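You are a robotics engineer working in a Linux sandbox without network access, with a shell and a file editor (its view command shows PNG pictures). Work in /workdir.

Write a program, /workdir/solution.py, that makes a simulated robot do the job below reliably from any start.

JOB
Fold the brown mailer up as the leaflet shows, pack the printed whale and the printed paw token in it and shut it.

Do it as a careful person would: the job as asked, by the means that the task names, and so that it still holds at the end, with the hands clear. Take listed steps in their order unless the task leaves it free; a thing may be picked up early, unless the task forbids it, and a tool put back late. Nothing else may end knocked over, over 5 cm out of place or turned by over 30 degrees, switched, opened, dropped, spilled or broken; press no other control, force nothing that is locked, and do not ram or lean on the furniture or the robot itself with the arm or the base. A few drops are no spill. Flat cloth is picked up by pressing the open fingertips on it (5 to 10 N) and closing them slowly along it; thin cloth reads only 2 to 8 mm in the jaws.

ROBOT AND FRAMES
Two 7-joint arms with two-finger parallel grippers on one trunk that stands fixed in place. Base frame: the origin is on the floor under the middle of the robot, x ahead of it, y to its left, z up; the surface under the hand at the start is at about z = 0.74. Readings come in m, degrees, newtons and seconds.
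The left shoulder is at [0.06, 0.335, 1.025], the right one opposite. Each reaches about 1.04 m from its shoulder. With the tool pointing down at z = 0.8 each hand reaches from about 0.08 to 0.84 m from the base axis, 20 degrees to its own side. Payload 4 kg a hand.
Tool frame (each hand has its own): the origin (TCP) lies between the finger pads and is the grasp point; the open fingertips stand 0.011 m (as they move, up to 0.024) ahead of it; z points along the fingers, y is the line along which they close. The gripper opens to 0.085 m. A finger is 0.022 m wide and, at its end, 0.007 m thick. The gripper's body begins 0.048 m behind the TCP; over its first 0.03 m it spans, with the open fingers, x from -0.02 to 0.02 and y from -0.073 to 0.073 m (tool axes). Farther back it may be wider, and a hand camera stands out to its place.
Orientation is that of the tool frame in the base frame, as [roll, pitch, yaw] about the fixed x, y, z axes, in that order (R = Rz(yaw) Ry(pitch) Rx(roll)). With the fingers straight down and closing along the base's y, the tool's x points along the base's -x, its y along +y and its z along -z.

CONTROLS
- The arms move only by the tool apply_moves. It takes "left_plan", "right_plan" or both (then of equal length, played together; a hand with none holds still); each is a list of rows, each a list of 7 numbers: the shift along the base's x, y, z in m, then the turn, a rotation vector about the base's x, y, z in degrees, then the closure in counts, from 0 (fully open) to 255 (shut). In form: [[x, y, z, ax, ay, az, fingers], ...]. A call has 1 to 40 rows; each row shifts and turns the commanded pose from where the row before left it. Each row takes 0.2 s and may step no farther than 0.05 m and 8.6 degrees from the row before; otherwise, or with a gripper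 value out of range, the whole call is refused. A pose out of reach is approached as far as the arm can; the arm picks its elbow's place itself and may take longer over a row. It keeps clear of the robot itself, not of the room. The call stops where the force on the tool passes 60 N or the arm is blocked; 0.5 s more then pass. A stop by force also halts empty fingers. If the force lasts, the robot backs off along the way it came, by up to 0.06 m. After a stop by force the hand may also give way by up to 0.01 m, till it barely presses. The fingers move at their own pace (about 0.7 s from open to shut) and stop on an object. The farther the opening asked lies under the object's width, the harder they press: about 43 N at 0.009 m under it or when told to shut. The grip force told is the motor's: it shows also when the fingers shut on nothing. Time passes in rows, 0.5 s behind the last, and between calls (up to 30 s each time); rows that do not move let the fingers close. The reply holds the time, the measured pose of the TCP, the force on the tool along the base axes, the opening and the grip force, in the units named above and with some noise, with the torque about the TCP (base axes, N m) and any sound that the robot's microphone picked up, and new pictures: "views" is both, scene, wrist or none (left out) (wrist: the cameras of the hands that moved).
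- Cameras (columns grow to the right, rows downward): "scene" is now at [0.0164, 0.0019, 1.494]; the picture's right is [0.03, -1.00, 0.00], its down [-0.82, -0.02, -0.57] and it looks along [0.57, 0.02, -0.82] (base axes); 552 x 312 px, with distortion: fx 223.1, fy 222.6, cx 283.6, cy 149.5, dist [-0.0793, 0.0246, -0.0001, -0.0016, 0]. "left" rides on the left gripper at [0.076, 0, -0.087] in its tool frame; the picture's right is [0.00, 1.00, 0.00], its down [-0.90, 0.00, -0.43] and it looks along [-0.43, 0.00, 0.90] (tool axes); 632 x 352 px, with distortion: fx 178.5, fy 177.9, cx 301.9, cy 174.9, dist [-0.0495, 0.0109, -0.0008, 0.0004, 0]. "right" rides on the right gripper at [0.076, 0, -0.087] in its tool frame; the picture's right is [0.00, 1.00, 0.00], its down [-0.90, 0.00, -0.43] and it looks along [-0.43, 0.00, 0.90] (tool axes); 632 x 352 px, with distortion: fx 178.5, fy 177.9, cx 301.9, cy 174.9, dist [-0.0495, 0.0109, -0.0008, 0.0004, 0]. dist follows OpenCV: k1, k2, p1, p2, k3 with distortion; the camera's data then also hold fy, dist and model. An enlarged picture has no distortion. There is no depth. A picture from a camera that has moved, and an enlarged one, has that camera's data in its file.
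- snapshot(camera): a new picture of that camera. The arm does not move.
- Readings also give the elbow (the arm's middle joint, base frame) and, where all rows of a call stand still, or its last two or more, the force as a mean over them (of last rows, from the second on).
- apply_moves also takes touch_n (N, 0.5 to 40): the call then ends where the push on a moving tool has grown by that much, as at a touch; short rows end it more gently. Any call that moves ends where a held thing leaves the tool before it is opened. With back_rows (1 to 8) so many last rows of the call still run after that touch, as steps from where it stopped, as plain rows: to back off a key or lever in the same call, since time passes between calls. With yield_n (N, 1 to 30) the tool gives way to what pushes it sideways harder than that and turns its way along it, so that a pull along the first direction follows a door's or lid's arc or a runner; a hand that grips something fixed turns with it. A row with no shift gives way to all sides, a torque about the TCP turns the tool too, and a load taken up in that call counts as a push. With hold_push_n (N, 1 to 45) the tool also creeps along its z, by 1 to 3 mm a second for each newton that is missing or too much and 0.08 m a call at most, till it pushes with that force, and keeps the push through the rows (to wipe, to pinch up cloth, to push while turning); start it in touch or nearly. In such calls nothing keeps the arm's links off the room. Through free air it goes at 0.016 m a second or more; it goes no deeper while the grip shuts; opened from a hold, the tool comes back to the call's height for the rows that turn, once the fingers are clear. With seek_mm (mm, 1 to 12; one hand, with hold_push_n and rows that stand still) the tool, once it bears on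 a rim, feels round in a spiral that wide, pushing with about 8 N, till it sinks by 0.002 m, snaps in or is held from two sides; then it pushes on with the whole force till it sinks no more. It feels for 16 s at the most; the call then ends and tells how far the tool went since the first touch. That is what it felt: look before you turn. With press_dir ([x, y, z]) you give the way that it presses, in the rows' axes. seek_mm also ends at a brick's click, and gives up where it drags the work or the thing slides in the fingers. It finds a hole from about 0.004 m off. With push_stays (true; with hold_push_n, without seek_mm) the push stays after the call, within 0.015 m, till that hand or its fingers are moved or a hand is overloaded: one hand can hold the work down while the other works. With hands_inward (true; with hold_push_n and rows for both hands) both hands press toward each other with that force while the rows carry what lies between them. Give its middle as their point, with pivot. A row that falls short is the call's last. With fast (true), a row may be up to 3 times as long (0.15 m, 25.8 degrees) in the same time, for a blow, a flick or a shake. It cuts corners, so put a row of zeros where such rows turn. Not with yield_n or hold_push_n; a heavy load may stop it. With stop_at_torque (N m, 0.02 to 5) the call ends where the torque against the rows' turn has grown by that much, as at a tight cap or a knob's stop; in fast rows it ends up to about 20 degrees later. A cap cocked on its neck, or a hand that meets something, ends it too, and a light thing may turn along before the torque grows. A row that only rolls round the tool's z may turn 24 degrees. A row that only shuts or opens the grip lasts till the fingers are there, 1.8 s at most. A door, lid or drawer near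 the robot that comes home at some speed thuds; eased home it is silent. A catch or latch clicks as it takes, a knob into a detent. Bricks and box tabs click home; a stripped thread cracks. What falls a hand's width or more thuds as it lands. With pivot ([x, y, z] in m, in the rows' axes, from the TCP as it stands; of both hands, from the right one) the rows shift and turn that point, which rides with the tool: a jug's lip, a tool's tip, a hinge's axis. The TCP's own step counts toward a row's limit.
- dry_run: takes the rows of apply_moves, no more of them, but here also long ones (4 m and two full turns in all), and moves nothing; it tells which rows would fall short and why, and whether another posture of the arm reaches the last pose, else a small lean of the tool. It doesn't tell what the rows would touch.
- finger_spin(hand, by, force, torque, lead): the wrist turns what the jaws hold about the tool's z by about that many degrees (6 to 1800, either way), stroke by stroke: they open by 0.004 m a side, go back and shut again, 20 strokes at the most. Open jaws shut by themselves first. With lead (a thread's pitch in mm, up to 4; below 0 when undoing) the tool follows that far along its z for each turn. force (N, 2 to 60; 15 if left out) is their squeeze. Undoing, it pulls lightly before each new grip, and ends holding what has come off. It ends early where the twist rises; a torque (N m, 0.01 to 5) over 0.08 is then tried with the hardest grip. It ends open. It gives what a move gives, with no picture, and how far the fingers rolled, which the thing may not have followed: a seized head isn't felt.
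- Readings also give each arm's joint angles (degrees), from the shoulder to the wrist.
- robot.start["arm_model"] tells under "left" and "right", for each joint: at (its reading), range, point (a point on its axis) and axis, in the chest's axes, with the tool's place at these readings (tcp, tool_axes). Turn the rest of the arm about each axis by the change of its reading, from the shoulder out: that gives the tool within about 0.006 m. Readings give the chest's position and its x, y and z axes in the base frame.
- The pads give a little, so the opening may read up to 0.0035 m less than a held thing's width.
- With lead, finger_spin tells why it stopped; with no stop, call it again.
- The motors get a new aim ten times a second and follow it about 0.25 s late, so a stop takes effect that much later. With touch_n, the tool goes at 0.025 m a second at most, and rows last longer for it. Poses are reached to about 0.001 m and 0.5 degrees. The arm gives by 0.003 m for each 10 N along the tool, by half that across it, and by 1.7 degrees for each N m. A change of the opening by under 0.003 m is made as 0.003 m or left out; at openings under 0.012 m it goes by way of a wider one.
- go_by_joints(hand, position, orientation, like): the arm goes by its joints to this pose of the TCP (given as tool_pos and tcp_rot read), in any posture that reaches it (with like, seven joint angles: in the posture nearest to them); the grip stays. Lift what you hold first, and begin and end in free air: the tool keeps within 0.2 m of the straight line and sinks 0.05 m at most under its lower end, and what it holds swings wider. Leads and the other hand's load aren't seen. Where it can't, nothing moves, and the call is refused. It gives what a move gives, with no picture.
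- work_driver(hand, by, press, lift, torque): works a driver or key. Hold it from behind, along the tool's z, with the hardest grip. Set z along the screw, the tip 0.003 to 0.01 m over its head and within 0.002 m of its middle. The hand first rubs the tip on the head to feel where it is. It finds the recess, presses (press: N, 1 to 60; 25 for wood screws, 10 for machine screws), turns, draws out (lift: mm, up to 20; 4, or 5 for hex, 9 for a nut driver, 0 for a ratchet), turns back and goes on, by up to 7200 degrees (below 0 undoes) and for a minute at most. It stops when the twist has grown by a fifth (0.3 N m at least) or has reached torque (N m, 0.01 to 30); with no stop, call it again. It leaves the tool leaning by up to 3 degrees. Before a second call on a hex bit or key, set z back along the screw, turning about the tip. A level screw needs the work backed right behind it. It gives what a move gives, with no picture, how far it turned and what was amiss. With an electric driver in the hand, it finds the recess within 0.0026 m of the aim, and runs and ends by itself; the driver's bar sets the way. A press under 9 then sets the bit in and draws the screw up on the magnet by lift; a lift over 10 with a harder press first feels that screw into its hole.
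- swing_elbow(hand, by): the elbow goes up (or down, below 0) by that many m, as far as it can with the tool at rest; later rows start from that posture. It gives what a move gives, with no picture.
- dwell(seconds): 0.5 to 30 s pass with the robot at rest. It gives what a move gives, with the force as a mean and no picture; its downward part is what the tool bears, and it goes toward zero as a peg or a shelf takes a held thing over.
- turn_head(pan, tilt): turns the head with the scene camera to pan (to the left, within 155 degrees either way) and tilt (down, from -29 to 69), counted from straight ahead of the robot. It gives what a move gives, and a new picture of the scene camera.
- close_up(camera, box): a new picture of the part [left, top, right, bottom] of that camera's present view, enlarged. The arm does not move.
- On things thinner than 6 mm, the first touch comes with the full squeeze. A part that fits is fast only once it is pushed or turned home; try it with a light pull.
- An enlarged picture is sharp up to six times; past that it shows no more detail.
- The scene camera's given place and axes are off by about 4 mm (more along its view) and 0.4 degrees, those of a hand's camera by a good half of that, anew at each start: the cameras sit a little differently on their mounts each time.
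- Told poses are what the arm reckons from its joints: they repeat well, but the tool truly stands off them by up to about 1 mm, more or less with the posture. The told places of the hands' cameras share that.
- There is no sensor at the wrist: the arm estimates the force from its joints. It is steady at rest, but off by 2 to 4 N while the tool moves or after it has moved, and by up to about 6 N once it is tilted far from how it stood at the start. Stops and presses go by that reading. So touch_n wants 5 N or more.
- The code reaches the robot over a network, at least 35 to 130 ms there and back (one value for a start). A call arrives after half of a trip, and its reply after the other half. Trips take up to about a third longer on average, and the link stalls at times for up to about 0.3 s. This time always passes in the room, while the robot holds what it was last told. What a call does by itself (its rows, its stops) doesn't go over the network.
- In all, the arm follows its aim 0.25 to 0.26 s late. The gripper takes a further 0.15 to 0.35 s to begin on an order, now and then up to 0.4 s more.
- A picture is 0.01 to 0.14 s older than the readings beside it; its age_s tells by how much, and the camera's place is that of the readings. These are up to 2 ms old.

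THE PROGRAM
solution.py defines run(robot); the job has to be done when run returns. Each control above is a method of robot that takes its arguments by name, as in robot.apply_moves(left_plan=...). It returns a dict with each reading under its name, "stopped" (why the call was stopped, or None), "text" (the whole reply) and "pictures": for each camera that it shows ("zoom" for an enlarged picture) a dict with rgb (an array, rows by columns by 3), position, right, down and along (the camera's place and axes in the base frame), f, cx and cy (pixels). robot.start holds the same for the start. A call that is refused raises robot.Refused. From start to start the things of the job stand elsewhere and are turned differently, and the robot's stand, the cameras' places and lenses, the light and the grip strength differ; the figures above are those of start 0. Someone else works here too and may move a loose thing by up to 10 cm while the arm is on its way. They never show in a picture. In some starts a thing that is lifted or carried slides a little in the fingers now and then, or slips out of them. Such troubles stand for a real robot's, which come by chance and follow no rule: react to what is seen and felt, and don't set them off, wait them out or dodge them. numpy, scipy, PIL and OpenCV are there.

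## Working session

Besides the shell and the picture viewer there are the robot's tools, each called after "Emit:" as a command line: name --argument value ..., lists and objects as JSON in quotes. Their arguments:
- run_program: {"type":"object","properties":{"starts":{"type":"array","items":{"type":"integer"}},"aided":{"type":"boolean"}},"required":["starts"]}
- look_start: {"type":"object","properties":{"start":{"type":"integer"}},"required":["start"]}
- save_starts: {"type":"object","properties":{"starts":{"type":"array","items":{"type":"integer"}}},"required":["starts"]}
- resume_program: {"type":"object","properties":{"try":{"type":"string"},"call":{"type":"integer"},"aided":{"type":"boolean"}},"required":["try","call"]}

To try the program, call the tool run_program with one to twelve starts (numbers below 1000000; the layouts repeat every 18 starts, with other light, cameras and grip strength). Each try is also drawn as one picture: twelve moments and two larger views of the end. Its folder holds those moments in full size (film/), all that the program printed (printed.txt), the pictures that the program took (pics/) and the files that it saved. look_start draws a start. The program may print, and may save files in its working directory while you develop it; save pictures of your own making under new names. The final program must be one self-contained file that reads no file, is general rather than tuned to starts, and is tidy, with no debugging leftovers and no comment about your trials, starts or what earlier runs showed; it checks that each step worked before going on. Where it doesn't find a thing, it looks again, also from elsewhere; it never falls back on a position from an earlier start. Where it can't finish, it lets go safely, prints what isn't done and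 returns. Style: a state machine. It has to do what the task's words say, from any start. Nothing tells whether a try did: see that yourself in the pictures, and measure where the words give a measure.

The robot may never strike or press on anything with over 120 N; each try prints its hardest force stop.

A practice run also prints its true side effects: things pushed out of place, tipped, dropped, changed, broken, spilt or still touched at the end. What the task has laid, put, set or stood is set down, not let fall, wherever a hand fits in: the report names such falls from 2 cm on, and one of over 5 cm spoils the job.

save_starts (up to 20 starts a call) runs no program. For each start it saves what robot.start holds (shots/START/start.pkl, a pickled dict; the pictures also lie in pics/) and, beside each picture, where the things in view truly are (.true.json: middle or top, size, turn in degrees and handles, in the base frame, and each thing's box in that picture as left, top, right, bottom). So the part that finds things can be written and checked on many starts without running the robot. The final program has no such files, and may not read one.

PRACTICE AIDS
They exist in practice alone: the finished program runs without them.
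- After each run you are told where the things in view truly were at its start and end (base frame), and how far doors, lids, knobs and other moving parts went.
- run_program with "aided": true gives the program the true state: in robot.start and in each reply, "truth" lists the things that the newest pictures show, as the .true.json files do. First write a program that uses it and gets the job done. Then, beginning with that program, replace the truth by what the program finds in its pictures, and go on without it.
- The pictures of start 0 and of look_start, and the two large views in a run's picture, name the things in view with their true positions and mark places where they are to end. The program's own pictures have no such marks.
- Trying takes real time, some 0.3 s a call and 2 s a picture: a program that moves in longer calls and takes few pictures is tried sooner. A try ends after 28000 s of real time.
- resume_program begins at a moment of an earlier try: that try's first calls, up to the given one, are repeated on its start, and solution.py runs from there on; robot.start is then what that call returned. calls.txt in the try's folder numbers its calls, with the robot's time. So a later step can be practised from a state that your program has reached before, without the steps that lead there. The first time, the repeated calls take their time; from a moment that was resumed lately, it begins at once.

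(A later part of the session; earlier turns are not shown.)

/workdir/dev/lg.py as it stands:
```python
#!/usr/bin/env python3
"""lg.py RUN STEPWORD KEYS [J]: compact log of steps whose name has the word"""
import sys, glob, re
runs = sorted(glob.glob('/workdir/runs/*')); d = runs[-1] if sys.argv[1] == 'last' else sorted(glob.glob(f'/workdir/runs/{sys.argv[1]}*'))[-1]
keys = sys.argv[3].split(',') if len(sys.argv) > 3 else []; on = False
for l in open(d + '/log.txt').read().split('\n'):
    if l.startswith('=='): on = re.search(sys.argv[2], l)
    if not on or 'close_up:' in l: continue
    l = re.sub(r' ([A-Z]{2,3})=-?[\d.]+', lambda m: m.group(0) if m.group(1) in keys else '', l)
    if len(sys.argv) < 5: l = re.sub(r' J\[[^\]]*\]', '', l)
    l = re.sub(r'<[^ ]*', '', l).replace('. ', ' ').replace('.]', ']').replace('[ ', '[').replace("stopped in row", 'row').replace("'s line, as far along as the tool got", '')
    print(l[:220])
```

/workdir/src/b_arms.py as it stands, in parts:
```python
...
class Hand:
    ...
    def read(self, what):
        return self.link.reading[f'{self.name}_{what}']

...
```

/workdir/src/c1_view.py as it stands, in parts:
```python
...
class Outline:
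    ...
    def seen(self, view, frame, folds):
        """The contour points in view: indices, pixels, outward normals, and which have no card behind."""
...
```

Emit:
run_program --starts '[8,12,16,1,15,5]' --aided true

```text
start 8: the program ran to its end; ended at 153 s after 85 calls; force stops 0; side effects: none; picture: runs/051_start8/film.png
truly, at the start (base frame, m): brown mailer middle [0.484, 0.007, 0.741], turned -116.0 degrees; printed whale middle [0.518, 0.287, 0.748], turned -65.0 degrees; brown mailer inside top [0.487, 0.005, 0.743], turned -116.0 degrees; printed paw token middle [0.56, -0.301, 0.748], turned -72.0 degrees; brown mailer left inner wall middle [0.563, 0.166, 0.741], turned to -0.0 degrees (shut 90.0, open 0.0); brown mailer left front ear middle [0.46, 0.132, 0.741], turned to -0.0 degrees (shut 90.0, open 0.0); brown mailer left wall top middle [0.549, 0.138, 0.741], turned to -0.0 degrees (shut 90.0, open 0.0); brown mailer left outer wall middle [0.534, 0.108, 0.741], turned to -0.0 degrees (shut 90.0, open 0.0); brown mailer right inner wall middle [0.405, -0.152, 0.741], turned to -0.0 degrees (shut 90.0, open 0.0); brown mailer right back ear middle [0.508, -0.118, 0.741], turned to 0.0 degrees (shut 90.0, open 0.0); brown mailer right lid wing middle [0.581, -0.146, 0.741], turned to 0.0 degrees (shut 90.0, open 0.0); brown mailer right wall top middle [0.419, -0.124, 0.741], turned to -0.0 degrees (shut 90.0, open 0.0); brown mailer right outer wall middle [0.433, -0.094, 0.741], turned to -0.0 degrees (shut 90.0, open 0.0); brown mailer left back ear middle [0.598, 0.063, 0.741], turned to 0.0 degrees (shut 90.0, open 0.0); brown mailer front wall middle [0.414, 0.042, 0.741], turned to 0.0 degrees (shut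 90.0, open 0.0); brown mailer right front ear middle [0.37, -0.049, 0.741], turned to -0.0 degrees (shut 90.0, open 0.0)
truly, at the end (base frame, m): brown mailer middle [0.381, -0.002, 0.742], turned -97.0 degrees; printed whale middle [0.518, 0.287, 0.748], turned -65.0 degrees; brown mailer inside top [0.384, -0.003, 0.743], turned -97.0 degrees; printed paw token middle [0.56, -0.301, 0.748], turned -72.0 degrees; brown mailer left inner wall middle [0.402, 0.174, 0.742], turned to 0.0 degrees (shut 90.0, open 0.0); brown mailer left wall top middle [0.398, 0.143, 0.742], turned to 0.0 degrees (shut 90.0, open 0.0); brown mailer right inner wall middle [0.359, -0.179, 0.742], turned to -0.0 degrees (shut 90.0, open 0.0); brown mailer right lid wing middle [0.523, -0.114, 0.742], turned to 0.0 degrees (shut 90.0, open 0.0); brown mailer right back ear middle [0.444, -0.112, 0.742], turned to 0.0 degrees (shut 90.0, open 0.0); brown mailer right wall top middle [0.363, -0.147, 0.742], turned to -0.0 degrees (shut 90.0, open 0.0); brown mailer left outer wall middle [0.394, 0.11, 0.742], turned to 0.0 degrees (shut 90.0, open 0.0); brown mailer left front ear middle [0.317, 0.108, 0.742], turned to 0.1 degrees (shut 90.0, open 0.0); brown mailer right outer wall middle [0.367, -0.114, 0.742], turned to 0.0 degrees (shut 90.0, open 0.0); shipping box middle [0.744, -0.272, 0.77], turned -132.0 degrees; brown mailer left back ear middle [0.469, 0.089, 0.742], turned to 0.1 degrees (shut 90.0, open 0.0); brown mailer lid middle [0.535, -0.021, 0.741], turned to 0.0 degrees (shut 90.0, open 0.0)
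truly, parts that move: brown mailer left inner wall turns from 90 (shut) to 0 (open) degrees: -0 at the start, -0 to -0 on the way, 0 at the end; brown mailer left front ear turns from 90 (shut) to 0 (open) degrees: -0 at the start, -0 to 0.1 on the way, 0.1 at the end; brown mailer left wall top turns from 90 (shut) to 0 (open) degrees: -0 at the start, -0 to -0 on the way, 0 at the end; brown mailer left outer wall turns from 90 (shut) to 0 (open) degrees: -0 at the start, -0 to -0 on the way, 0 at the end; brown mailer right inner wall turns from 90 (shut) to 0 (open) degrees: -0 at the start, -0 to -0 on the way, -0 at the end; brown mailer right back ear turns from 90 (shut) to 0 (open) degrees: 0 at the start, 0 to 0 on the way, 0 at the end; brown mailer right lid wing turns from 90 (shut) to 0 (open) degrees: 0 at the start, 0 to 0 on the way, 0 at the end; brown mailer right wall top turns from 90 (shut) to 0 (open) degrees: -0 at the start, -0 to -0 on the way, -0 at the end
Not done: slide the blank to the edge; lift the lid; raise the front wall; raise the back wall; slide the mailer back; fold the left ears in; fold the right ears in; square the back wall; roll the left wall over; roll the right wall over; pack the whale; pack the token; crease the tuck flap; fold the left wing in; fold the right wing in; shut the lid
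real 165s

start 12: the program ran to its end; ended at 780 s after 329 calls; force stops 0; side effects: none; picture: runs/051_start12/film.png
truly, at the start (base frame, m): brown mailer middle [0.58, 0.017, 0.741], turned -78.0 degrees; printed whale middle [0.628, 0.318, 0.748], turned -8.0 degrees; brown mailer inside top [0.584, 0.018, 0.743], turned -78.0 degrees; printed paw token middle [0.656, -0.359, 0.748], turned -95.0 degrees; brown mailer left front ear middle [0.484, 0.1, 0.741], turned to -0.0 degrees (shut 90.0, open 0.0); brown mailer left inner wall middle [0.542, 0.191, 0.741], turned to -0.0 degrees (shut 90.0, open 0.0); brown mailer left wall top middle [0.549, 0.16, 0.741], turned to -0.0 degrees (shut 90.0, open 0.0); brown mailer left outer wall middle [0.556, 0.127, 0.741], turned to -0.0 degrees (shut 90.0, open 0.0); brown mailer front wall middle [0.504, 0.0, 0.741], turned to 0.0 degrees (shut 90.0, open 0.0); brown mailer left back ear middle [0.634, 0.132, 0.741], turned to 0.0 degrees (shut 90.0, open 0.0); brown mailer back wall middle [0.657, 0.034, 0.741], turned to -0.0 degrees (shut 90.0, open 0.0)
truly, at the end (base frame, m): printed whale middle [0.512, 0.028, 0.751], turned 0.0 degrees; brown mailer right wall top middle [0.499, -0.085, 0.8], turned to 94.0 degrees (shut 90.0, open 0.0); brown mailer right outer wall middle [0.499, -0.088, 0.771], turned to 89.6 degrees (shut 90.0, open 0.0); brown mailer left wall top middle [0.514, 0.075, 0.8], turned to 93.1 degrees (shut 90.0, open 0.0); brown mailer right inner wall middle [0.5, -0.081, 0.771], turned to 85.3 degrees (shut 90.0, open 0.0); brown mailer right lid wing middle [0.501, -0.076, 0.777], turned to 92.7 degrees (shut 90.0, open 0.0); brown mailer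 left outer wall middle [0.515, 0.078, 0.771], turned to 89.5 degrees (shut 90.0, open 0.0); brown mailer left inner wall middle [0.514, 0.071, 0.771], turned to 86.2 degrees (shut 90.0, open 0.0); brown mailer lid middle [0.507, -0.005, 0.798], turned to 91.5 degrees (shut 90.0, open 0.0); brown mailer back wall middle [0.555, -0.01, 0.771], turned to 91.3 degrees (shut 90.0, open 0.0); shipping box middle [0.813, -0.39, 0.77], turned -173.0 degrees; brown mailer front wall middle [0.458, 0.0, 0.771], turned to 89.1 degrees (shut 90.0, open 0.0)
truly, parts that move: brown mailer left front ear turns from 90 (shut) to 0 (open) degrees: -0 at the start, -10.8 to 161.3 on the way, 89.4 at the end; brown mailer left inner wall turns from 90 (shut) to 0 (open) degrees: -0 at the start, -0.2 to 110.9 on the way, 86.2 at the end; brown mailer left wall top turns from 90 (shut) to 0 (open) degrees: -0 at the start, -0.3 to 94.2 on the way, 93.1 at the end; brown mailer left outer wall turns from 90 (shut) to 0 (open) degrees: -0 at the start, -0 to 90.5 on the way, 89.5 at the end; brown mailer front wall turns from 90 (shut) to 0 (open) degrees: 0 at the start, -2 to 140 on the way, 89.1 at the end; brown mailer left back ear turns from 90 (shut) to 0 (open) degrees: 0 at the start, -4.9 to 154.7 on the way, 89.4 at the end; brown mailer back wall turns from 90 (shut) to 0 (open) degrees: -0 at the start, -0 to 138.1 on the way, 91.3 at the end; brown mailer left lid wing turns from 90 (shut) to 0 (open) degrees: 0 at the start, 0 to 158.2 on the way, 92.8 at the end
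The mailer is folded, packed and shut.
real 1148s

start 16: the program ran to its end; ended at 164 s after 89 calls; force stops 0; side effects: none; picture: runs/051_start16/film.png
truly, at the start (base frame, m): brown mailer middle [0.476, 0.178, 0.741], turned -88.0 degrees; printed whale middle [0.563, 0.398, 0.748], turned -44.0 degrees; brown mailer inside top [0.48, 0.178, 0.743], turned -88.0 degrees; printed paw token middle [0.512, -0.196, 0.748], turned -78.0 degrees; brown mailer left inner wall middle [0.47, 0.356, 0.741], turned to -0.0 degrees (shut 90.0, open 0.0); brown mailer left wall top middle [0.471, 0.324, 0.741], turned to -0.0 degrees (shut 90.0, open 0.0); brown mailer left outer wall middle [0.472, 0.291, 0.741], turned to -0.0 degrees (shut 90.0, open 0.0); brown mailer left back ear middle [0.549, 0.282, 0.741], turned to 0.0 degrees (shut 90.0, open 0.0); brown mailer left front ear middle [0.396, 0.277, 0.741], turned to -0.0 degrees (shut 90.0, open 0.0); brown mailer left lid wing middle [0.628, 0.277, 0.741], turned to 0.0 degrees (shut 90.0, open 0.0); brown mailer right inner wall middle [0.482, 0.0, 0.741], turned to -0.0 degrees (shut 90.0, open 0.0); brown mailer right wall top middle [0.481, 0.032, 0.741], turned to -0.0 degrees (shut 90.0, open 0.0); brown mailer back wall middle [0.554, 0.181, 0.741], turned to -0.0 degrees (shut 90.0, open 0.0); brown mailer right outer wall middle [0.48, 0.065, 0.741], turned to -0.0 degrees (shut 90.0, open 0.0); brown mailer front wall middle [0.398, 0.176, 0.741], turned to 0.0 degrees (shut 90.0, open 0.0); brown mailer right front ear middle [0.402, 0.074, 0.741], turned to -0.0 degrees (shut 90.0, open 0.0)
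truly, at the end (base frame, m): brown mailer middle [0.385, 0.003, 0.741], turned -86.0 degrees; printed whale middle [0.563, 0.398, 0.748], turned -44.0 degrees; brown mailer inside top [0.389, 0.004, 0.743], turned -86.0 degrees; printed paw token middle [0.512, -0.196, 0.748], turned -78.0 degrees; brown mailer right back ear middle [0.468, -0.092, 0.742], turned to 0.0 degrees (shut 90.0, open 0.0); brown mailer right lid wing middle [0.546, -0.079, 0.742], turned to 0.0 degrees (shut 90.0, open 0.0); brown mailer right outer wall middle [0.392, -0.109, 0.742], turned to 0.1 degrees (shut 90.0, open 0.0); brown mailer right wall top middle [0.394, -0.142, 0.742], turned to -0.0 degrees (shut 90.0, open 0.0); brown mailer right inner wall middle [0.396, -0.174, 0.742], turned to -0.0 degrees (shut 90.0, open 0.0); brown mailer back wall middle [0.463, 0.009, 0.742], turned to 0.0 degrees (shut 90.0, open 0.0); brown mailer left inner wall middle [0.373, 0.181, 0.742], turned to 0.0 degrees (shut 90.0, open 0.0); brown mailer lid middle [0.54, 0.014, 0.742], turned to -0.0 degrees (shut 90.0, open 0.0); brown mailer right front ear middle [0.315, -0.103, 0.742], turned to 0.0 degrees (shut 90.0, open 0.0); brown mailer left wall top middle [0.375, 0.149, 0.742], turned to 0.0 degrees (shut 90.0, open 0.0); brown mailer tuck flap middle [0.613, 0.019, 0.742], turned to 0.0 degrees (shut 90.0, open 0.0); brown mailer left outer wall middle [0.377, 0.116, 0.742], turned to 0.0 degrees (shut 90.0, open 0.0)
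truly, parts that move: brown mailer left inner wall turns from 90 (shut) to 0 (open) degrees: -0 at the start, -0 to -0 on the way, 0 at the end; brown mailer left wall top turns from 90 (shut) to 0 (open) degrees: -0 at the start, -0 to -0 on the way, 0 at the end; brown mailer left outer wall turns from 90 (shut) to 0 (open) degrees: -0 at the start, -0 to -0 on the way, 0 at the end; brown mailer left back ear turns from 90 (shut) to 0 (open) degrees: 0 at the start, 0 to 0.1 on the way, 0.1 at the end; brown mailer left front ear turns from 90 (shut) to 0 (open) degrees: -0 at the start, -0 to 0.1 on the way, 0.1 at the end; brown mailer left lid wing turns from 90 (shut) to 0 (open) degrees: 0 at the start, 0 to 0 on the way, 0 at the end; brown mailer right inner wall turns from 90 (shut) to 0 (open) degrees: -0 at the start, -0 to -0 on the way, -0 at the end; brown mailer right wall top turns from 90 (shut) to 0 (open) degrees: -0 at the start, -0 to -0 on the way, -0 at the end
Not done: slide the blank to the edge; lift the lid; raise the front wall; raise the back wall; slide the mailer back; fold the left ears in; fold the right ears in; square the back wall; roll the left wall over; roll the right wall over; pack the whale; pack the token; crease the tuck flap; fold the left wing in; fold the right wing in; shut the lid
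real 166s

start 1: the program ran to its end; ended at 146 s after 84 calls; force stops 0; side effects: none; picture: runs/051_start1/film.png
truly, at the start (base frame, m): brown mailer middle [0.539, -0.043, 0.741], turned -105.0 degrees; printed whale middle [0.609, 0.22, 0.748], turned -83.0 degrees; brown mailer inside top [0.543, -0.044, 0.743], turned -105.0 degrees; printed paw token middle [0.609, -0.398, 0.748], turned -61.0 degrees; brown mailer left inner wall middle [0.585, 0.129, 0.741], turned to -0.0 degrees (shut 90.0, open 0.0); brown mailer left wall top middle [0.577, 0.098, 0.741], turned to -0.0 degrees (shut 90.0, open 0.0); brown mailer left front ear middle [0.491, 0.075, 0.741], turned to -0.0 degrees (shut 90.0, open 0.0); brown mailer left outer wall middle [0.568, 0.066, 0.741], turned to -0.0 degrees (shut 90.0, open 0.0); brown mailer left back ear middle [0.639, 0.035, 0.741], turned to 0.0 degrees (shut 90.0, open 0.0); brown mailer front wall middle [0.463, -0.023, 0.741], turned to 0.0 degrees (shut 90.0, open 0.0); brown mailer right inner wall middle [0.493, -0.215, 0.741], turned to -0.0 degrees (shut 90.0, open 0.0); brown mailer back wall middle [0.615, -0.063, 0.741], turned to -0.0 degrees (shut 90.0, open 0.0); brown mailer left lid wing middle [0.713, 0.007, 0.741], turned to 0.0 degrees (shut 90.0, open 0.0); brown mailer right wall top middle [0.501, -0.184, 0.741], turned to -0.0 degrees (shut 90.0, open 0.0); brown mailer right outer wall middle [0.51, -0.152, 0.741], turned to -0.0 degrees (shut 90.0, open 0.0); brown mailer right front ear middle [0.438, -0.121, 0.741], turned to -0.0 degrees (shut 90.0, open 0.0)
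truly, at the end (base frame, m): brown mailer middle [0.433, -0.051, 0.742], turned -94.0 degrees; printed whale middle [0.609, 0.22, 0.748], turned -83.0 degrees; brown mailer inside top [0.437, -0.051, 0.743], turned -94.0 degrees; printed paw token middle [0.609, -0.398, 0.748], turned -61.0 degrees; brown mailer left inner wall middle [0.446, 0.126, 0.742], turned to -0.0 degrees (shut 90.0, open 0.0); brown mailer left wall top middle [0.443, 0.094, 0.742], turned to 0.0 degrees (shut 90.0, open 0.0); brown mailer right inner wall middle [0.419, -0.228, 0.742], turned to -0.0 degrees (shut 90.0, open 0.0); brown mailer right wall top middle [0.422, -0.197, 0.742], turned to -0.0 degrees (shut 90.0, open 0.0); brown mailer right back ear middle [0.502, -0.158, 0.742], turned to 0.1 degrees (shut 90.0, open 0.0); brown mailer left outer wall middle [0.441, 0.062, 0.742], turned to 0.1 degrees (shut 90.0, open 0.0); brown mailer right lid wing middle [0.581, -0.156, 0.742], turned to 0.0 degrees (shut 90.0, open 0.0); brown mailer left front ear middle [0.363, 0.056, 0.742], turned to 0.2 degrees (shut 90.0, open 0.0); brown mailer right outer wall middle [0.424, -0.164, 0.742], turned to 0.0 degrees (shut 90.0, open 0.0); brown mailer left back ear middle [0.517, 0.044, 0.742], turned to 0.1 degrees (shut 90.0, open 0.0); brown mailer left lid wing middle [0.594, 0.031, 0.742], turned to 0.0 degrees (shut 90.0, open 0.0); brown mailer right front ear middle [0.348, -0.146, 0.742], turned to 0.1 degrees (shut 90.0, open 0.0)
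truly, parts that move: brown mailer left inner wall turns from 90 (shut) to 0 (open) degrees: -0 at the start, -0 to -0 on the way, -0 at the end; brown mailer left wall top turns from 90 (shut) to 0 (open) degrees: -0 at the start, -0 to -0 on the way, 0 at the end; brown mailer left front ear turns from 90 (shut) to 0 (open) degrees: -0 at the start, -0 to 0.2 on the way, 0.2 at the end; brown mailer left outer wall turns from 90 (shut) to 0 (open) degrees: -0 at the start, -0 to 0.1 on the way, 0.1 at the end; brown mailer left back ear turns from 90 (shut) to 0 (open) degrees: 0 at the start, 0 to 0.1 on the way, 0.1 at the end; brown mailer front wall turns from 90 (shut) to 0 (open) degrees: 0 at the start, 0 to 0.1 on the way, 0.1 at the end; brown mailer right inner wall turns from 90 (shut) to 0 (open) degrees: -0 at the start, -0 to -0 on the way, -0 at the end; brown mailer back wall turns from 90 (shut) to 0 (open) degrees: -0 at the start, -0 to -0 on the way, -0 at the end
Not done: slide the blank to the edge; lift the lid; raise the front wall; raise the back wall; slide the mailer back; fold the left ears in; fold the right ears in; square the back wall; roll the left wall over; roll the right wall over; pack the whale; pack the token; crease the tuck flap; fold the left wing in; fold the right wing in; shut the lid
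real 149s

start 15: the program ran to its end; ended at 147 s after 84 calls; force stops 0; side effects: none; picture: runs/051_start15/film.png
truly, at the start (base frame, m): brown mailer middle [0.477, 0.006, 0.741], turned -83.0 degrees; printed whale middle [0.551, 0.233, 0.748], turned 109.0 degrees; brown mailer inside top [0.481, 0.007, 0.743], turned -83.0 degrees; printed paw token middle [0.493, -0.307, 0.748], turned -80.0 degrees; brown mailer right inner wall middle [0.499, -0.17, 0.741], turned to -0.0 degrees (shut 90.0, open 0.0); brown mailer left inner wall middle [0.456, 0.183, 0.741], turned to -0.0 degrees (shut 90.0, open 0.0); brown mailer right wall top middle [0.495, -0.138, 0.741], turned to -0.0 degrees (shut 90.0, open 0.0); brown mailer left wall top middle [0.46, 0.151, 0.741], turned to -0.0 degrees (shut 90.0, open 0.0); brown mailer left back ear middle [0.541, 0.116, 0.741], turned to 0.0 degrees (shut 90.0, open 0.0); brown mailer left outer wall middle [0.464, 0.119, 0.741], turned to -0.0 degrees (shut 90.0, open 0.0); brown mailer right outer wall middle [0.491, -0.106, 0.741], turned to -0.0 degrees (shut 90.0, open 0.0); brown mailer right back ear middle [0.566, -0.085, 0.741], turned to 0.0 degrees (shut 90.0, open 0.0); brown mailer right front ear middle [0.413, -0.103, 0.741], turned to -0.0 degrees (shut 90.0, open 0.0); brown mailer left lid wing middle [0.62, 0.118, 0.741], turned to 0.0 degrees (shut 90.0, open 0.0); brown mailer left front ear middle [0.389, 0.098, 0.741], turned to -0.0 degrees (shut 90.0, open 0.0); brown mailer back wall middle [0.555, 0.016, 0.741], turned to -0.0 degrees (shut 90.0, open 0.0)
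truly, at the end (base frame, m): brown mailer middle [0.383, -0.04, 0.742], turned -87.0 degrees; printed whale middle [0.551, 0.233, 0.748], turned 109.0 degrees; brown mailer inside top [0.387, -0.039, 0.743], turned -87.0 degrees; printed paw token middle [0.493, -0.307, 0.748], turned -80.0 degrees; brown mailer right inner wall middle [0.393, -0.217, 0.742], turned to -0.0 degrees (shut 90.0, open 0.0); brown mailer left inner wall middle [0.373, 0.138, 0.742], turned to -0.0 degrees (shut 90.0, open 0.0); brown mailer right wall top middle [0.391, -0.185, 0.742], turned to -0.0 degrees (shut 90.0, open 0.0); brown mailer right back ear middle [0.465, -0.136, 0.742], turned to 0.1 degrees (shut 90.0, open 0.0); brown mailer left wall top middle [0.374, 0.106, 0.742], turned to 0.0 degrees (shut 90.0, open 0.0); brown mailer right outer wall middle [0.389, -0.152, 0.742], turned to 0.1 degrees (shut 90.0, open 0.0); brown mailer right lid wing middle [0.543, -0.124, 0.742], turned to 0.0 degrees (shut 90.0, open 0.0); brown mailer left outer wall middle [0.376, 0.073, 0.742], turned to 0.0 degrees (shut 90.0, open 0.0); brown mailer left back ear middle [0.454, 0.066, 0.742], turned to 0.1 degrees (shut 90.0, open 0.0); brown mailer right front ear middle [0.311, -0.145, 0.742], turned to 0.1 degrees (shut 90.0, open 0.0); brown mailer left front ear middle [0.3, 0.057, 0.742], turned to 0.1 degrees (shut 90.0, open 0.0); shipping box middle [0.689, -0.458, 0.77], turned 4.0 degrees
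truly, parts that move: brown mailer right inner wall turns from 90 (shut) to 0 (open) degrees: -0 at the start, -0 to -0 on the way, -0 at the end; brown mailer left inner wall turns from 90 (shut) to 0 (open) degrees: -0 at the start, -0 to -0 on the way, -0 at the end; brown mailer right wall top turns from 90 (shut) to 0 (open) degrees: -0 at the start, -0 to -0 on the way, -0 at the end; brown mailer left wall top turns from 90 (shut) to 0 (open) degrees: -0 at the start, -0 to -0 on the way, 0 at the end; brown mailer left back ear turns from 90 (shut) to 0 (open) degrees: 0 at the start, 0 to 0.1 on the way, 0.1 at the end; brown mailer left outer wall turns from 90 (shut) to 0 (open) degrees: -0 at the start, -0 to 0.1 on the way, 0 at the end; brown mailer right outer wall turns from 90 (shut) to 0 (open) degrees: -0 at the start, -0 to 0.1 on the way, 0.1 at the end; brown mailer right back ear turns from 90 (shut) to 0 (open) degrees: 0 at the start, 0 to 0.1 on the way, 0.1 at the end
Not done: slide the blank to the edge; lift the lid; raise the front wall; raise the back wall; slide the mailer back; fold the left ears in; fold the right ears in; square the back wall; roll the left wall over; roll the right wall over; pack the whale; pack the token; crease the tuck flap; fold the left wing in; fold the right wing in; shut the lid
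real 150s

start 5: the program ran to its end; ended at 143 s after 83 calls; force stops 0; side effects: none; picture: runs/051_start5/film.png
truly, at the start (base frame, m): brown mailer middle [0.555, 0.061, 0.741], turned -88.0 degrees; printed whale middle [0.66, 0.322, 0.748], turned 96.0 degrees; brown mailer inside top [0.559, 0.061, 0.743], turned -88.0 degrees; printed paw token middle [0.63, -0.258, 0.748], turned -68.0 degrees; brown mailer left wall top middle [0.55, 0.207, 0.741], turned to -0.0 degrees (shut 90.0, open 0.0); brown mailer left inner wall middle [0.548, 0.239, 0.741], turned to -0.0 degrees (shut 90.0, open 0.0); brown mailer left front ear middle [0.474, 0.159, 0.741], turned to -0.0 degrees (shut 90.0, open 0.0); brown mailer left outer wall middle [0.551, 0.174, 0.741], turned to -0.0 degrees (shut 90.0, open 0.0); brown mailer left back ear middle [0.628, 0.165, 0.741], turned to 0.0 degrees (shut 90.0, open 0.0); brown mailer front wall middle [0.477, 0.058, 0.741], turned to 0.0 degrees (shut 90.0, open 0.0); brown mailer right front ear middle [0.483, -0.043, 0.741], turned to -0.0 degrees (shut 90.0, open 0.0); brown mailer back wall middle [0.634, 0.064, 0.741], turned to -0.0 degrees (shut 90.0, open 0.0); brown mailer left lid wing middle [0.707, 0.161, 0.741], turned to 0.0 degrees (shut 90.0, open 0.0); brown mailer right wall top middle [0.561, -0.085, 0.741], turned to -0.0 degrees (shut 90.0, open 0.0); brown mailer right inner wall middle [0.563, -0.117, 0.741], turned to -0.0 degrees (shut 90.0, open 0.0); brown mailer right outer wall middle [0.56, -0.052, 0.741], turned to -0.0 degrees (shut 90.0, open 0.0)
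truly, at the end (base frame, m): brown mailer middle [0.484, 0.004, 0.741], turned -87.0 degrees; printed whale middle [0.66, 0.322, 0.748], turned 96.0 degrees; brown mailer inside top [0.488, 0.004, 0.743], turned -87.0 degrees; printed paw token middle [0.63, -0.258, 0.748], turned -68.0 degrees; brown mailer right inner wall middle [0.493, -0.173, 0.742], turned to -0.0 degrees (shut 90.0, open 0.0); brown mailer right wall top middle [0.492, -0.141, 0.742], turned to -0.0 degrees (shut 90.0, open 0.0); brown mailer left inner wall middle [0.474, 0.182, 0.742], turned to -0.0 degrees (shut 90.0, open 0.0); brown mailer right back ear middle [0.566, -0.092, 0.742], turned to 0.0 degrees (shut 90.0, open 0.0); brown mailer right outer wall middle [0.49, -0.109, 0.742], turned to 0.0 degrees (shut 90.0, open 0.0); brown mailer left wall top middle [0.475, 0.15, 0.742], turned to 0.0 degrees (shut 90.0, open 0.0); brown mailer right lid wing middle [0.644, -0.08, 0.742], turned to 0.0 degrees (shut 90.0, open 0.0); brown mailer left outer wall middle [0.477, 0.117, 0.742], turned to 0.1 degrees (shut 90.0, open 0.0); brown mailer right front ear middle [0.412, -0.101, 0.742], turned to 0.0 degrees (shut 90.0, open 0.0); brown mailer left back ear middle [0.555, 0.11, 0.742], turned to 0.1 degrees (shut 90.0, open 0.0); brown mailer left front ear middle [0.401, 0.101, 0.742], turned to 0.1 degrees (shut 90.0, open 0.0); brown mailer left lid wing middle [0.633, 0.106, 0.742], turned to 0.0 degrees (shut 90.0, open 0.0)
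truly, parts that move: brown mailer left wall top turns from 90 (shut) to 0 (open) degrees: -0 at the start, -0 to -0 on the way, 0 at the end; brown mailer left inner wall turns from 90 (shut) to 0 (open) degrees: -0 at the start, -0 to -0 on the way, -0 at the end; brown mailer left front ear turns from 90 (shut) to 0 (open) degrees: -0 at the start, -0 to 0.1 on the way, 0.1 at the end; brown mailer left outer wall turns from 90 (shut) to 0 (open) degrees: -0 at the start, -0 to 0.1 on the way, 0.1 at the end; brown mailer left back ear turns from 90 (shut) to 0 (open) degrees: 0 at the start, 0 to 0.1 on the way, 0.1 at the end; brown mailer front wall turns from 90 (shut) to 0 (open) degrees: 0 at the start, 0 to 0.1 on the way, 0.1 at the end; brown mailer right front ear turns from 90 (shut) to 0 (open) degrees: -0 at the start, -0 to -0 on the way, 0 at the end; brown mailer back wall turns from 90 (shut) to 0 (open) degrees: -0 at the start, -0 to -0 on the way, 0 at the end
Not done: slide the blank to the edge; lift the lid; raise the front wall; raise the back wall; slide the mailer back; fold the left ears in; fold the right ears in; square the back wall; roll the left wall over; roll the right wall over; pack the whale; pack the token; crease the tuck flap; fold the left wing in; fold the right wing in; shut the lid
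real 142s
```

```bash
cd /workdir; cat > dev/sum.py <<'E'
#!/usr/bin/env python3
"""sum.py RUN: one line per state, only the folds that changed"""
import sys, glob, re
for d in sorted(glob.glob(f'/workdir/runs/{sys.argv[1]}*')):
    print('=====', d.split('/')[-1]); last = {}
    try: lines = open(d + '/log.txt').read().split('\n')
    except Exception: continue
    for l in lines:
        if re.search(r'fit-?\d', l):
            head, _, tail = l.partition('|'); seen = {}
            def f(m):
                k = m.group(1); seen[k] = seen.get(k, 0) + 1
                if k == 'LI' and 'LO=' not in head[:m.start()]: k = 'LID'
                v = float(m.group(2)); o = last.get(k, 0); last[k] = v
                return f' {k}={v:.0f}' if abs(v - o) > 2 else ''
            head = re.sub(r' ([A-Z]{2,3})=(-?[\d.]+)', f, head)
            head = re.sub(r'M\((\d+),(-?\d+),\d+,(-?\d+),t0\)', r'M\1,\2,\3', head)
            head = re.sub(r'#(\d+) t\d+ ', r'\1 ', head).replace(' the ', ' ')
            m = re.search(r'err \[([^\]]*)\]', tail)
            if m and max(abs(float(x)) for x in m.group(1).split()) < 1.5: tail = tail.replace(m.group(0), '')
            tail = re.sub(r' (LI|LT|RI|RT)[+-]\d+', '', tail)
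            print(re.sub(r' +', ' ', head + tail.replace('fit0.', 'f')))
        elif 'moved' in l or 'force' in l.split('||')[-1] and '||' in l or 'thud' in l or 'blocked' in l: print('   !', l[:40], l.split('||')[-1][:110])
E
python3 dev/sum.py 051
```

```text
===== 051_start1
17 find things: M539,-43,-15 f00
29 slide blank to the: M436,-51,-4 f62
40 slide blank to the: M434,-51,-4 f59
51 slide blank to the: M434,-51,-4 f61
62 slide blank to the: M433,-51,-4 f59
73 slide blank to the: M433,-51,-4 f61
84 slide blank to the: M433,-51,-4 FR+4 f61
===== 051_start12
17 find things: M580,17,12 f00
28 slide blank to the: M484,-2,3 err [-1.5 -0.6 -0.4] f55
47 lift lid: BA=29 M482,-2,2 f58
63 raise front wall: FR=83 M(490,-1,766,2,t29) err [-2.1 -0.9 -0.6] LO-5 FR+14 fit-0.13
79 raise back wall: BA=24 M(495,2,761,2,t23) err [-5.8 -1.1 0.3] BA-22 f29
95 raise back wall: BA=80 M490,3,2 err [-1.8 -1.7 -0.4] f67
106 slide mailer back: M519,0,0 err [-1.6 -1.6 0.3] f82
125 fold left ears in: FR=73 BA=73 LFE=95 LBE=91 M519,0,0 f79
144 fold right ears in: LFE=92 RFE=93 RBE=92 M520,-1,0 err [-1.7 -0.9 0.4] f77
158 square back wall: BA=81 M520,0,0 err [-1.2 -1.5 0.3] f78
192 roll left wall ove: FR=89 BA=88 LFE=89 LO=90 LT=94 LI=86 M521,-2,0 FR-16 f47
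223 roll right wall ov: RFE=89 RBE=89 RO=90 RT=94 RI=85 M519,-1,0 err [-1.4 -1.5 0.2] f75
244 pack whale: M519,-1,0 whale!15 w[ 4. 33. 11.]y5t0 p[ 137. -358. 8.]y-95t0 f84
265 pack token: M519,-1,0 whale!15 w[ 4. 33. 11.]y5t0 p[ -1. -31. 11.]y-81t0 f83
279 crease tuck flap: TU=66 M520,3,0 whale!15 f87
292 fold left wing in: LW=93 M522,7,0 err [-1.5 -0.9 -0. ] whale!17 f87
307 fold right wing in: RW=93 M524,7,0 whale!16 f85
329 shut lid: LID=92 TU=88 M507,-5,-5 err [-1.6 -1. -0.3] whale!18 token!731 f85
===== 051_start15
17 find things: M477,6,7 err [1.5 0.2 0.1] token!892 f00
29 slide blank to the: M381,-40,4 err [ 1.7 -0.9 -0.1] FR+5 token!896 f60
40 slide blank to the: M382,-40,4 FR+6 token!897 f59
51 slide blank to the: M382,-39,3 FR+5 token!898 f59
62 slide blank to the: M382,-39,3 err [ 1.5 -1. 0.6] FR+5 token!897 f60
73 slide blank to the: M382,-39,3 err [ 1.6 -1.2 0.5] FR+6 token!885 f59
84 slide blank to the: M383,-40,3 FR+5 token!885 f59
===== 051_start16
17 find things: M476,178,2 f00
29 slide blank to the: M384,14,6 whale!10 f52
41 slide blank to the: M385,4,4 FR+4 whale!10 f56
53 slide blank to the: M385,4,4 FR+4 whale!9 f56
65 slide blank to the: M385,4,4 FR+4 whale!9 f56
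77 slide blank to the: M385,4,4 whale!10 f56
89 slide blank to the: M385,3,4 FR+4 whale!10 f56
===== 051_start5
17 find things: M555,61,2 f00
28 slide blank to the: M484,6,3 err [ 0.2 -1.6 0.5] FR+5 f55
39 slide blank to the: M484,5,3 FR+5 f55
50 slide blank to the: M484,5,3 FR+5 f55
61 slide blank to the: M484,4,3 FR+5 f55
72 slide blank to the: M484,4,3 FR+5 f55
83 slide blank to the: M484,4,3 FR+5 f54
===== 051_start8
17 find things: M484,7,-26 f00
29 slide blank to the: M387,-1,-9 FR+5 f08
40 slide blank to the: M383,-2,-7 FR+4 f07
51 slide blank to the: M383,-2,-7 FR+4 f01
63 slide blank to the: M381,-2,-7 f06
74 slide blank to the: M381,-2,-7 f07
85 slide blank to the: M381,-2,-7 f05
```

```bash
cd /workdir; python3 dev/lg.py 051_start12 'raise|lift' FR,BA,RO,LO | cut -c1-150
```

```text
== lift the lid
#29 t72 lift_lid:908 L[238 130 32] F[-2 0 2] w0.0 > M(484,-2,742,3,t0)
#30 t77 lift_lid:909 R[-101 -7 30] F[-1 -1 3] w60.4 > M(484,-2,742,3,t0)
#31 t79 lift_lid:911 R[-101 -7 14] F[-0 -0 4] w60.4 > FR=-2 M(482,-2,752,2,t11)
#32 t81 lift_lid:912 L[230 69 26] F[-0 1 1] w0.0 > FR=-2 M(482,-2,752,2,t11)
#33 t83 lift_lid:913 R[-101 -7 39] F[-2 -1 1] w60.4 > M(483,-2,749,2,t8)
#34 t84 lift_lid:914 R[-102 -7 85] F[-1 -1 1] w60.4 > M(483,-2,749,2,t8)
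#35 t86 hold_floor:899 R[21 -11 52] F[0 -1 3] w0.0 > M(482,-2,749,2,t8)
#36 t87 feel_down:340 R[22 -12 34] F[1 -1 2] w0.0 > BA=2 M(482,-2,747,2,t6)
#37 t89 feel_down:341 R[22 -11 25] F[-1 -1 4] w0.0 || row 8 (right hand): touch > BA=8 M(482,-2,742,2,t0)
#38 t91 press:344 R[22 -11 23] F[-7 -9 35] w0.0 > BA=8 M(482,-2,741,2,t0)
#39 t94 lift_lid:916 L[115 69 180] F[2 2 0] w0.0 > BA=67 M(482,-2,741,2,t0)
#40 t97 lift_lid:917 L[226 69 58] F[-1 1 2] w0.0 > BA=29 M(482,-2,741,2,t0)
#41 t100 park:364 L[0 315 210] F[-0 -0 -0] w60.4 > BA=29 M(482,-2,741,2,t0)
#42 t102 lift:335 R[22 -11 85] F[1 -0 0] w0.0 > BA=29 M(482,-2,742,2,t0)
#43 t106 park:364 R[-0 -317 209] F[-0 0 4] w59.2 > M(482,-2,742,2,t0)
#47 t106 lift the lid: BA=29 M(482,-2,742,2,t0) | err [-1.4 -1 -0 ] fit0.58
== raise the front wall
#48 t111 hold_floor:899 R[21 -12 53] F[0 0 2] w0.0 > BA=29 M(482,-2,742,2,t0)
#49 t112 feel_down:340 R[21 -11 34] F[-0 0 2] w0.0 > BA=29 M(482,-2,742,2,t0)
#50 t114 feel_down:341 R[21 -12 25] F[-1 0 4] w0.0 || row 8 (right hand): touch > BA=29 M(482,-2,742,2,t0)
#51 t117 press:344 R[21 -12 23] F[-7 -8 34] w0.0 > BA=29 M(482,-2,741,2,t0)
#52 t121 raise_front:939 L[-136 24 32] F[-1 -0 1] w0.0 > BA=29 M(482,-2,741,2,t0)
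#53 t123 raise_front:940 L[-120 23 -4] F[-2 1 1] w0.0 > BA=29 M(482,-2,741,2,t0)
#54 t126 raise_front:941 L[-32 23 48] F[-8 1 5] w0.0 > FR=139 BA=29 M(483,-1,741,2,t0)
#55 t142 wait:255 > FR=140 BA=29 M(484,-1,741,2,t0)
#56 t143 raise_front:943 L[-91 23 54] F[-0 -0 1] w0.0 > FR=83 BA=29 M(484,-1,741,2,t0)
#57 t149 park:364 L[1 317 210] F[-2 -0 1] w59.5 > FR=83 BA=29 M(484,-1,741,2,t0)
#58 t151 lift:335 R[22 -12 84] F[0 -0 1] w0.0 > FR=83 BA=28 M(490,-1,766,2,t29)
#59 t154 park:364 R[-0 -316 210] F[1 0 4] w60.0 > FR=83 M(490,-1,766,2,t29)
#63 t154 raise the front wall: FR=83 BA=28 M(490,-1,766,2,t29) | err [-2.1 -0.9 -0.6] LO-5 FR+14 fit-0.13
== raise the back wall
#64 t160 raise_back:958 R[0 -172 53] F[0 0 1] w70.1 > FR=83 BA=28 M(493,2,765,2,t28)
#65 t161 feel_down:340 R[-0 -172 29] F[0 -0 2] w70.1 > FR=83 BA=28 M(493,2,765,2,t28)
#66 t162 feel_down:341 R[0 -171 25] F[-1 -1 3] w70.8 || row 5 (right hand): touch > FR=83 BA=28 M(493,3,763,2,t25)
#67 t165 press:344 R[3 -168 15] F[-2 2 34] w85.2 > FR=83 BA=28 M(494,3,757,1,t18)
#68 t170 raise_back:962 L[31 71 190] F[0 0 0] w0.0 > FR=83 BA=22 RO=-3 M(496,3,758,1,t18)
#69 t172 raise_back:963 L[25 34 51] F[1 1 0] w0.0 > FR=83 BA=22 RO=-3 M(496,3,758,1,t18)
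#70 t188 wait:255 > FR=83 BA=22 RO=-3 M(496,3,758,1,t18)
#71 t190 raise_back:967 L[143 71 167] F[-1 0 -0] w0.0 > FR=83 BA=22 RO=-3 M(496,3,758,1,t18)
#72 t193 park:364 L[0 317 209] F[0 2 1] w60.4 > FR=83 BA=22 RO=-2 M(496,3,758,1,t18)
#73 t194 lift:335 R[-0 -172 44] F[1 -1 2] w70.1 || row 4 (right hand): the held thing left the tool; the commanded pose is now the measured one > FR=8
#74 t196 lift:335 R[3 -168 75] F[-0 -1 1] w70.1 > FR=83 BA=24 M(495,2,761,2,t23)
#75 t198 park:364 R[0 -316 210] F[0 -1 4] w60.0 > FR=83 M(495,2,761,2,t23)
#79 t198 raise the back wall: FR=83 BA=24 M(495,2,761,2,t23) | err [-5.8 -1.1 0.3] BA-22 fit0.29
== raise the back wall
#80 t205 raise_back:958 R[0 -171 53] F[-0 -1 3] w70.1 > FR=83 BA=24 M(494,2,759,2,t20)
#81 t206 feel_down:340 R[-0 -172 29] F[1 -1 2] w70.1 > FR=83 BA=24 M(491,2,746,2,t5)
#82 t208 feel_down:341 R[0 -172 22] F[0 -0 3] w70.1 || row 7 (right hand): touch > FR=83 BA=24 M(490,2,742,2,t0)
#83 t210 press:344 R[1 -171 18] F[-4 -3 37] w77.2 > FR=83 BA=24 M(490,2,742,2,t0)
#84 t215 raise_back:962 L[31 70 190] F[1 2 1] w0.0 > BA=94 M(490,2,745,2,t2)
#85 t217 raise_back:963 L[27 33 53] F[3 1 6] w0.0 > FR=83 BA=136 M(490,2,741,2,t0)
#86 t233 wait:255 > FR=83 BA=138 M(490,2,742,2,t0)
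#87 t235 raise_back:967 L[142 70 168] F[-1 2 1] w0.0 > FR=83 BA=81 M(490,2,742,2,t0)
#88 t238 park:364 L[-0 316 209] F[-1 1 0] w60.0 > FR=83 BA=81 M(490,2,742,2,t0)
#89 t239 lift:335 R[-1 -172 23] F[1 0 2] w67.9 || row 2 (right hand): the held thing left the tool; the commanded pose is now the measured one > FR=83
#90 t240 lift:335 R[1 -171 78] F[0 -0 1] w70.8 > FR=83 BA=80 M(490,3,741,2,t0)
#91 t242 park:364 R[0 -316 210] F[0 -1 4] w60.0 > M(490,3,741,2,t0)
#95 t242 raise the back wall: FR=83 BA=80 M(490,3,741,2,t0) | err [-1.8 -1.7 -0.4] fit0.67
```

View /workdir/runs/051_start12/film.png

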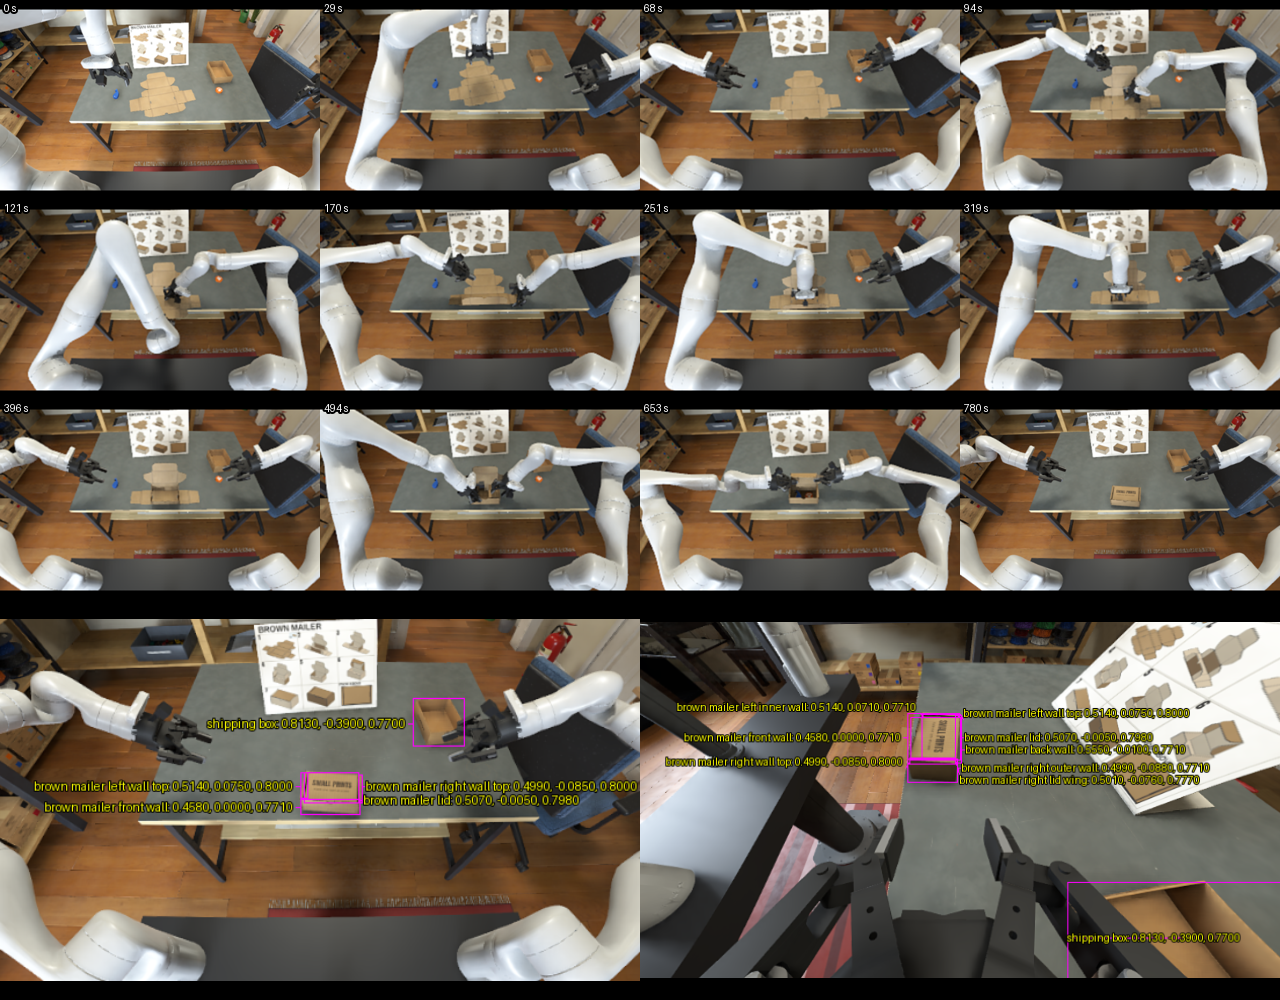

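```bash
cd /workdir; for r in 051_start12 044; do python3 dev/lg.py $r 'shut' FR,BA,LI,TU | cut -c1-130 | head -14| sed 's/ LI=8[56] M/ M/'; done; python3 dev/lg.py 051_start12 'wing|tuck' TU,LW,RW,BA | cut -c1-120 | grep -v 'park\|lift:\|feel'
```

```text
== shut the lid
#308 t716 hold_rim:1104 L[-2 109 134] F[0 1 -1] w70.1 > FR=90 BA=89 TU=65 M(524,7,741,0,t0)
#309 t718 feel_down:340 L[-3 94 82] F[2 2 -0] w70.1 > FR=90 BA=89 TU=65 M(524,7,741,0,t0)
#310 t720 feel_down:341 L[-1 93 76] F[2 1 0] w70.3 || row 7 (left hand): touch > FR=90 BA=89 TU=65 M(524,7,741,0,t0)
#311 t721 press:344 L[-1 90 67] F[-7 0 35] w88.1 > FR=90 BA=89 TU=65 M(524,7,742,0,t0)
#312 t725 shut:1152 R[16 -36 151] F[1 -0 2] w85.2 > FR=90 BA=89 TU=65 M(524,7,742,0,t0)
#313 t729 shut:1154 R[-54 -36 125] F[2 0 3] w85.2 > FR=90 LI=47 TU=60 M(524,7,741,-1,t0)
#314 t732 shut:1156 R[-38 -36 135] F[-0 0 4] w52.8 > FR=90 BA=91 LI=46 TU=60 M(524,7,741,-1,t0)
#315 t737 shut:1157 R[-11 -36 116] F[-2 1 3] w46.4 || row 21 (right hand): the held thing left the tool; the commanded pose is now
#316 t738 shut:1157 R[-11 -36 115] F[-2 0 4] w46.8 > LI=47 TU=111 M(524,7,741,-1,t0)
#317 t743 shut:1159 R[-36 -40 107] F[0 -3 5] w45.6 || row 20 (left hand): the held thing left the tool; the commanded pose is now 
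#318 t744 shut:1159 R[-51 -35 82] F[0 -1 2] w46.8 || row 4 (right hand): the held thing left the tool; the commanded pose is now t
#319 t746 shut:1159 R[-51 -36 79] F[-1 -1 6] w55.6 > FR=89 LI=92 TU=88 M(506,-5,741,-6,t0)
#320 t757 wait:255 > FR=89 LI=92 TU=88 M(507,-5,741,-6,t0)
== shut the lid
#149 t707 hold_rim:1068 L[-1 109 134] F[1 4 1] w69.5 > FR=90 BA=89 TU=67 M(472,-13,741,0,t0)
#150 t708 feel_down:340 L[-1 94 82] F[1 5 2] w69.5 > FR=90 BA=89 TU=67 M(472,-13,741,0,t0)
#151 t710 feel_down:341 L[-1 94 76] F[0 3 1] w69.5 || row 7 (left hand): touch > FR=90 BA=89 TU=67 M(472,-13,741,-1,t0)
#152 t712 press:344 L[-0 92 74] F[-6 7 40] w74.5 > FR=90 BA=89 TU=67 M(472,-13,741,-1,t0)
#153 t716 shut:1116 R[16 -36 151] F[-0 1 2] w85.0 > FR=90 BA=89 TU=67 M(472,-13,741,-1,t0)
#154 t720 shut:1118 R[-54 -36 125] F[5 0 1] w85.0 > FR=90 BA=91 LI=47 TU=67 M(472,-13,741,-1,t0)
#155 t723 shut:1120 R[-38 -35 135] F[1 -0 1] w53.6 > FR=90 BA=91 LI=46 TU=67 M(472,-13,741,-1,t0)
#156 t728 shut:1121 R[-11 -35 115] F[-1 1 2] w46.4 > FR=90 LI=47 TU=112 M(472,-13,741,-1,t0)
#157 t734 shut:1123 R[-50 -35 80] F[1 -2 8] w46.4 > FR=89 LI=92 TU=88 M(472,-13,741,-1,t0)
#158 t744 wait:255 > FR=89 LI=92 TU=88 M(472,-13,741,-1,t0)
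#159 t752 shut:1126 R[-47 -36 108] F[1 2 -1] w46.1 > FR=89 LI=92 TU=88 M(472,-13,741,-1,t0)
#160 t754 lift:335 R[-47 -35 168] F[-1 1 -1] w46.1 > FR=89 BA=91 LI=92 TU=88 M(472,-13,741,-1,t0)
#161 t756 park:364 R[-1 -317 210] F[1 0 -1] w60.1 > FR=89 BA=91 LI=92 TU=88 M(472,-13,741,-1,t0)
== crease the tuck flap
#266 t614 hold_lid:1093 R[50 -73 109] F[1 -2 8] w49.6 > BA=90 M(519,2,742,1,t0)
#267 t617 grip:331 R[50 -72 108] F[0 -1 8] w2.9 > BA=90 M(519,4,742,0,t0)
#268 t621 fold_tuck:1119 L[82 -15 205] F[0 -0 -0] w0.0 > BA=90 M(519,4,742,0,t0)
#269 t624 fold_tuck:1120 L[19 -15 163] F[0 -1 6] w0.0 > BA=90 TU=130 M(520,4,742,0,t0)
#270 t625 fold_tuck:1121 L[36 -15 213] F[-1 0 -2] w0.0 > BA=90 TU=66 M(521,3,742,0,t0)
#273 t633 grip:331 R[50 -73 109] F[1 -0 4] w40.0 > BA=90 TU=66 M(520,3,741,0,t0)
#279 t638 crease the tuck flap: BA=90 TU=66 M(520,3,741,0,t0) | err [-1.2 -1.3 0.2] whale!15 fit0.87
== fold the left wing in
#280 t642 hold_lid:1093 R[51 -73 108] F[1 -0 7] w49.9 > BA=90 TU=66 M(520,6,741,1,t0)
#281 t645 grip:331 R[50 -74 108] F[1 -0 6] w2.9 > BA=90 TU=66 M(522,7,742,0,t0)
#282 t653 fold_wing:1138 L[24 62 117] F[-4 2 -0] w0.0 > TU=66 LW=158 M(523,7,742,-1,t0)
#283 t655 fold_wing:1138 L[24 62 117] F[-4 2 -0] w0.0 > TU=66 LW=158 M(523,7,742,-1,t0)
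#284 t657 fold_wing:1139 L[25 164 127] F[-1 -0 -0] w0.0 > BA=90 TU=66 LW=93 M(522,7,742,0,t0)
#286 t661 grip:331 R[51 -74 108] F[0 -1 5] w40.0 > BA=90 TU=66 LW=93 M(522,7,741,0,t0)
#292 t666 fold the left wing in: BA=90 TU=66 LW=93 M(522,7,741,0,t0) | err [-1.5 -0.9 -0 ] whale!17 fit0.87
== fold the right wing in
#293 t676 hold_rim:1104 L[-1 110 134] F[1 0 -0] w70.1 > BA=90 TU=66 LW=93 M(522,7,741,0,t0)
#296 t681 press:344 L[-0 90 67] F[-7 2 35] w88.1 > BA=90 TU=66 LW=93 M(522,7,741,0,t0)
#297 t689 fold_wing:1138 R[32 -63 119] F[-2 -2 5] w0.0 > TU=65 LW=93 RW=157 M(523,7,742,0,t1)
#298 t692 fold_wing:1138 R[33 -62 119] F[-2 -2 5] w0.0 > TU=65 LW=93 RW=160 M(523,7,742,0,t0)
#299 t694 fold_wing:1139 R[22 -164 125] F[-0 0 5] w0.0 > BA=89 LW=93 RW=93 M(523,7,741,0,t0)
#307 t707 fold the right wing in: BA=89 TU=65 LW=93 RW=93 M(524,7,741,0,t0) | err [-1.2 -0.6 -0.1] whale!16 fit0.85
```

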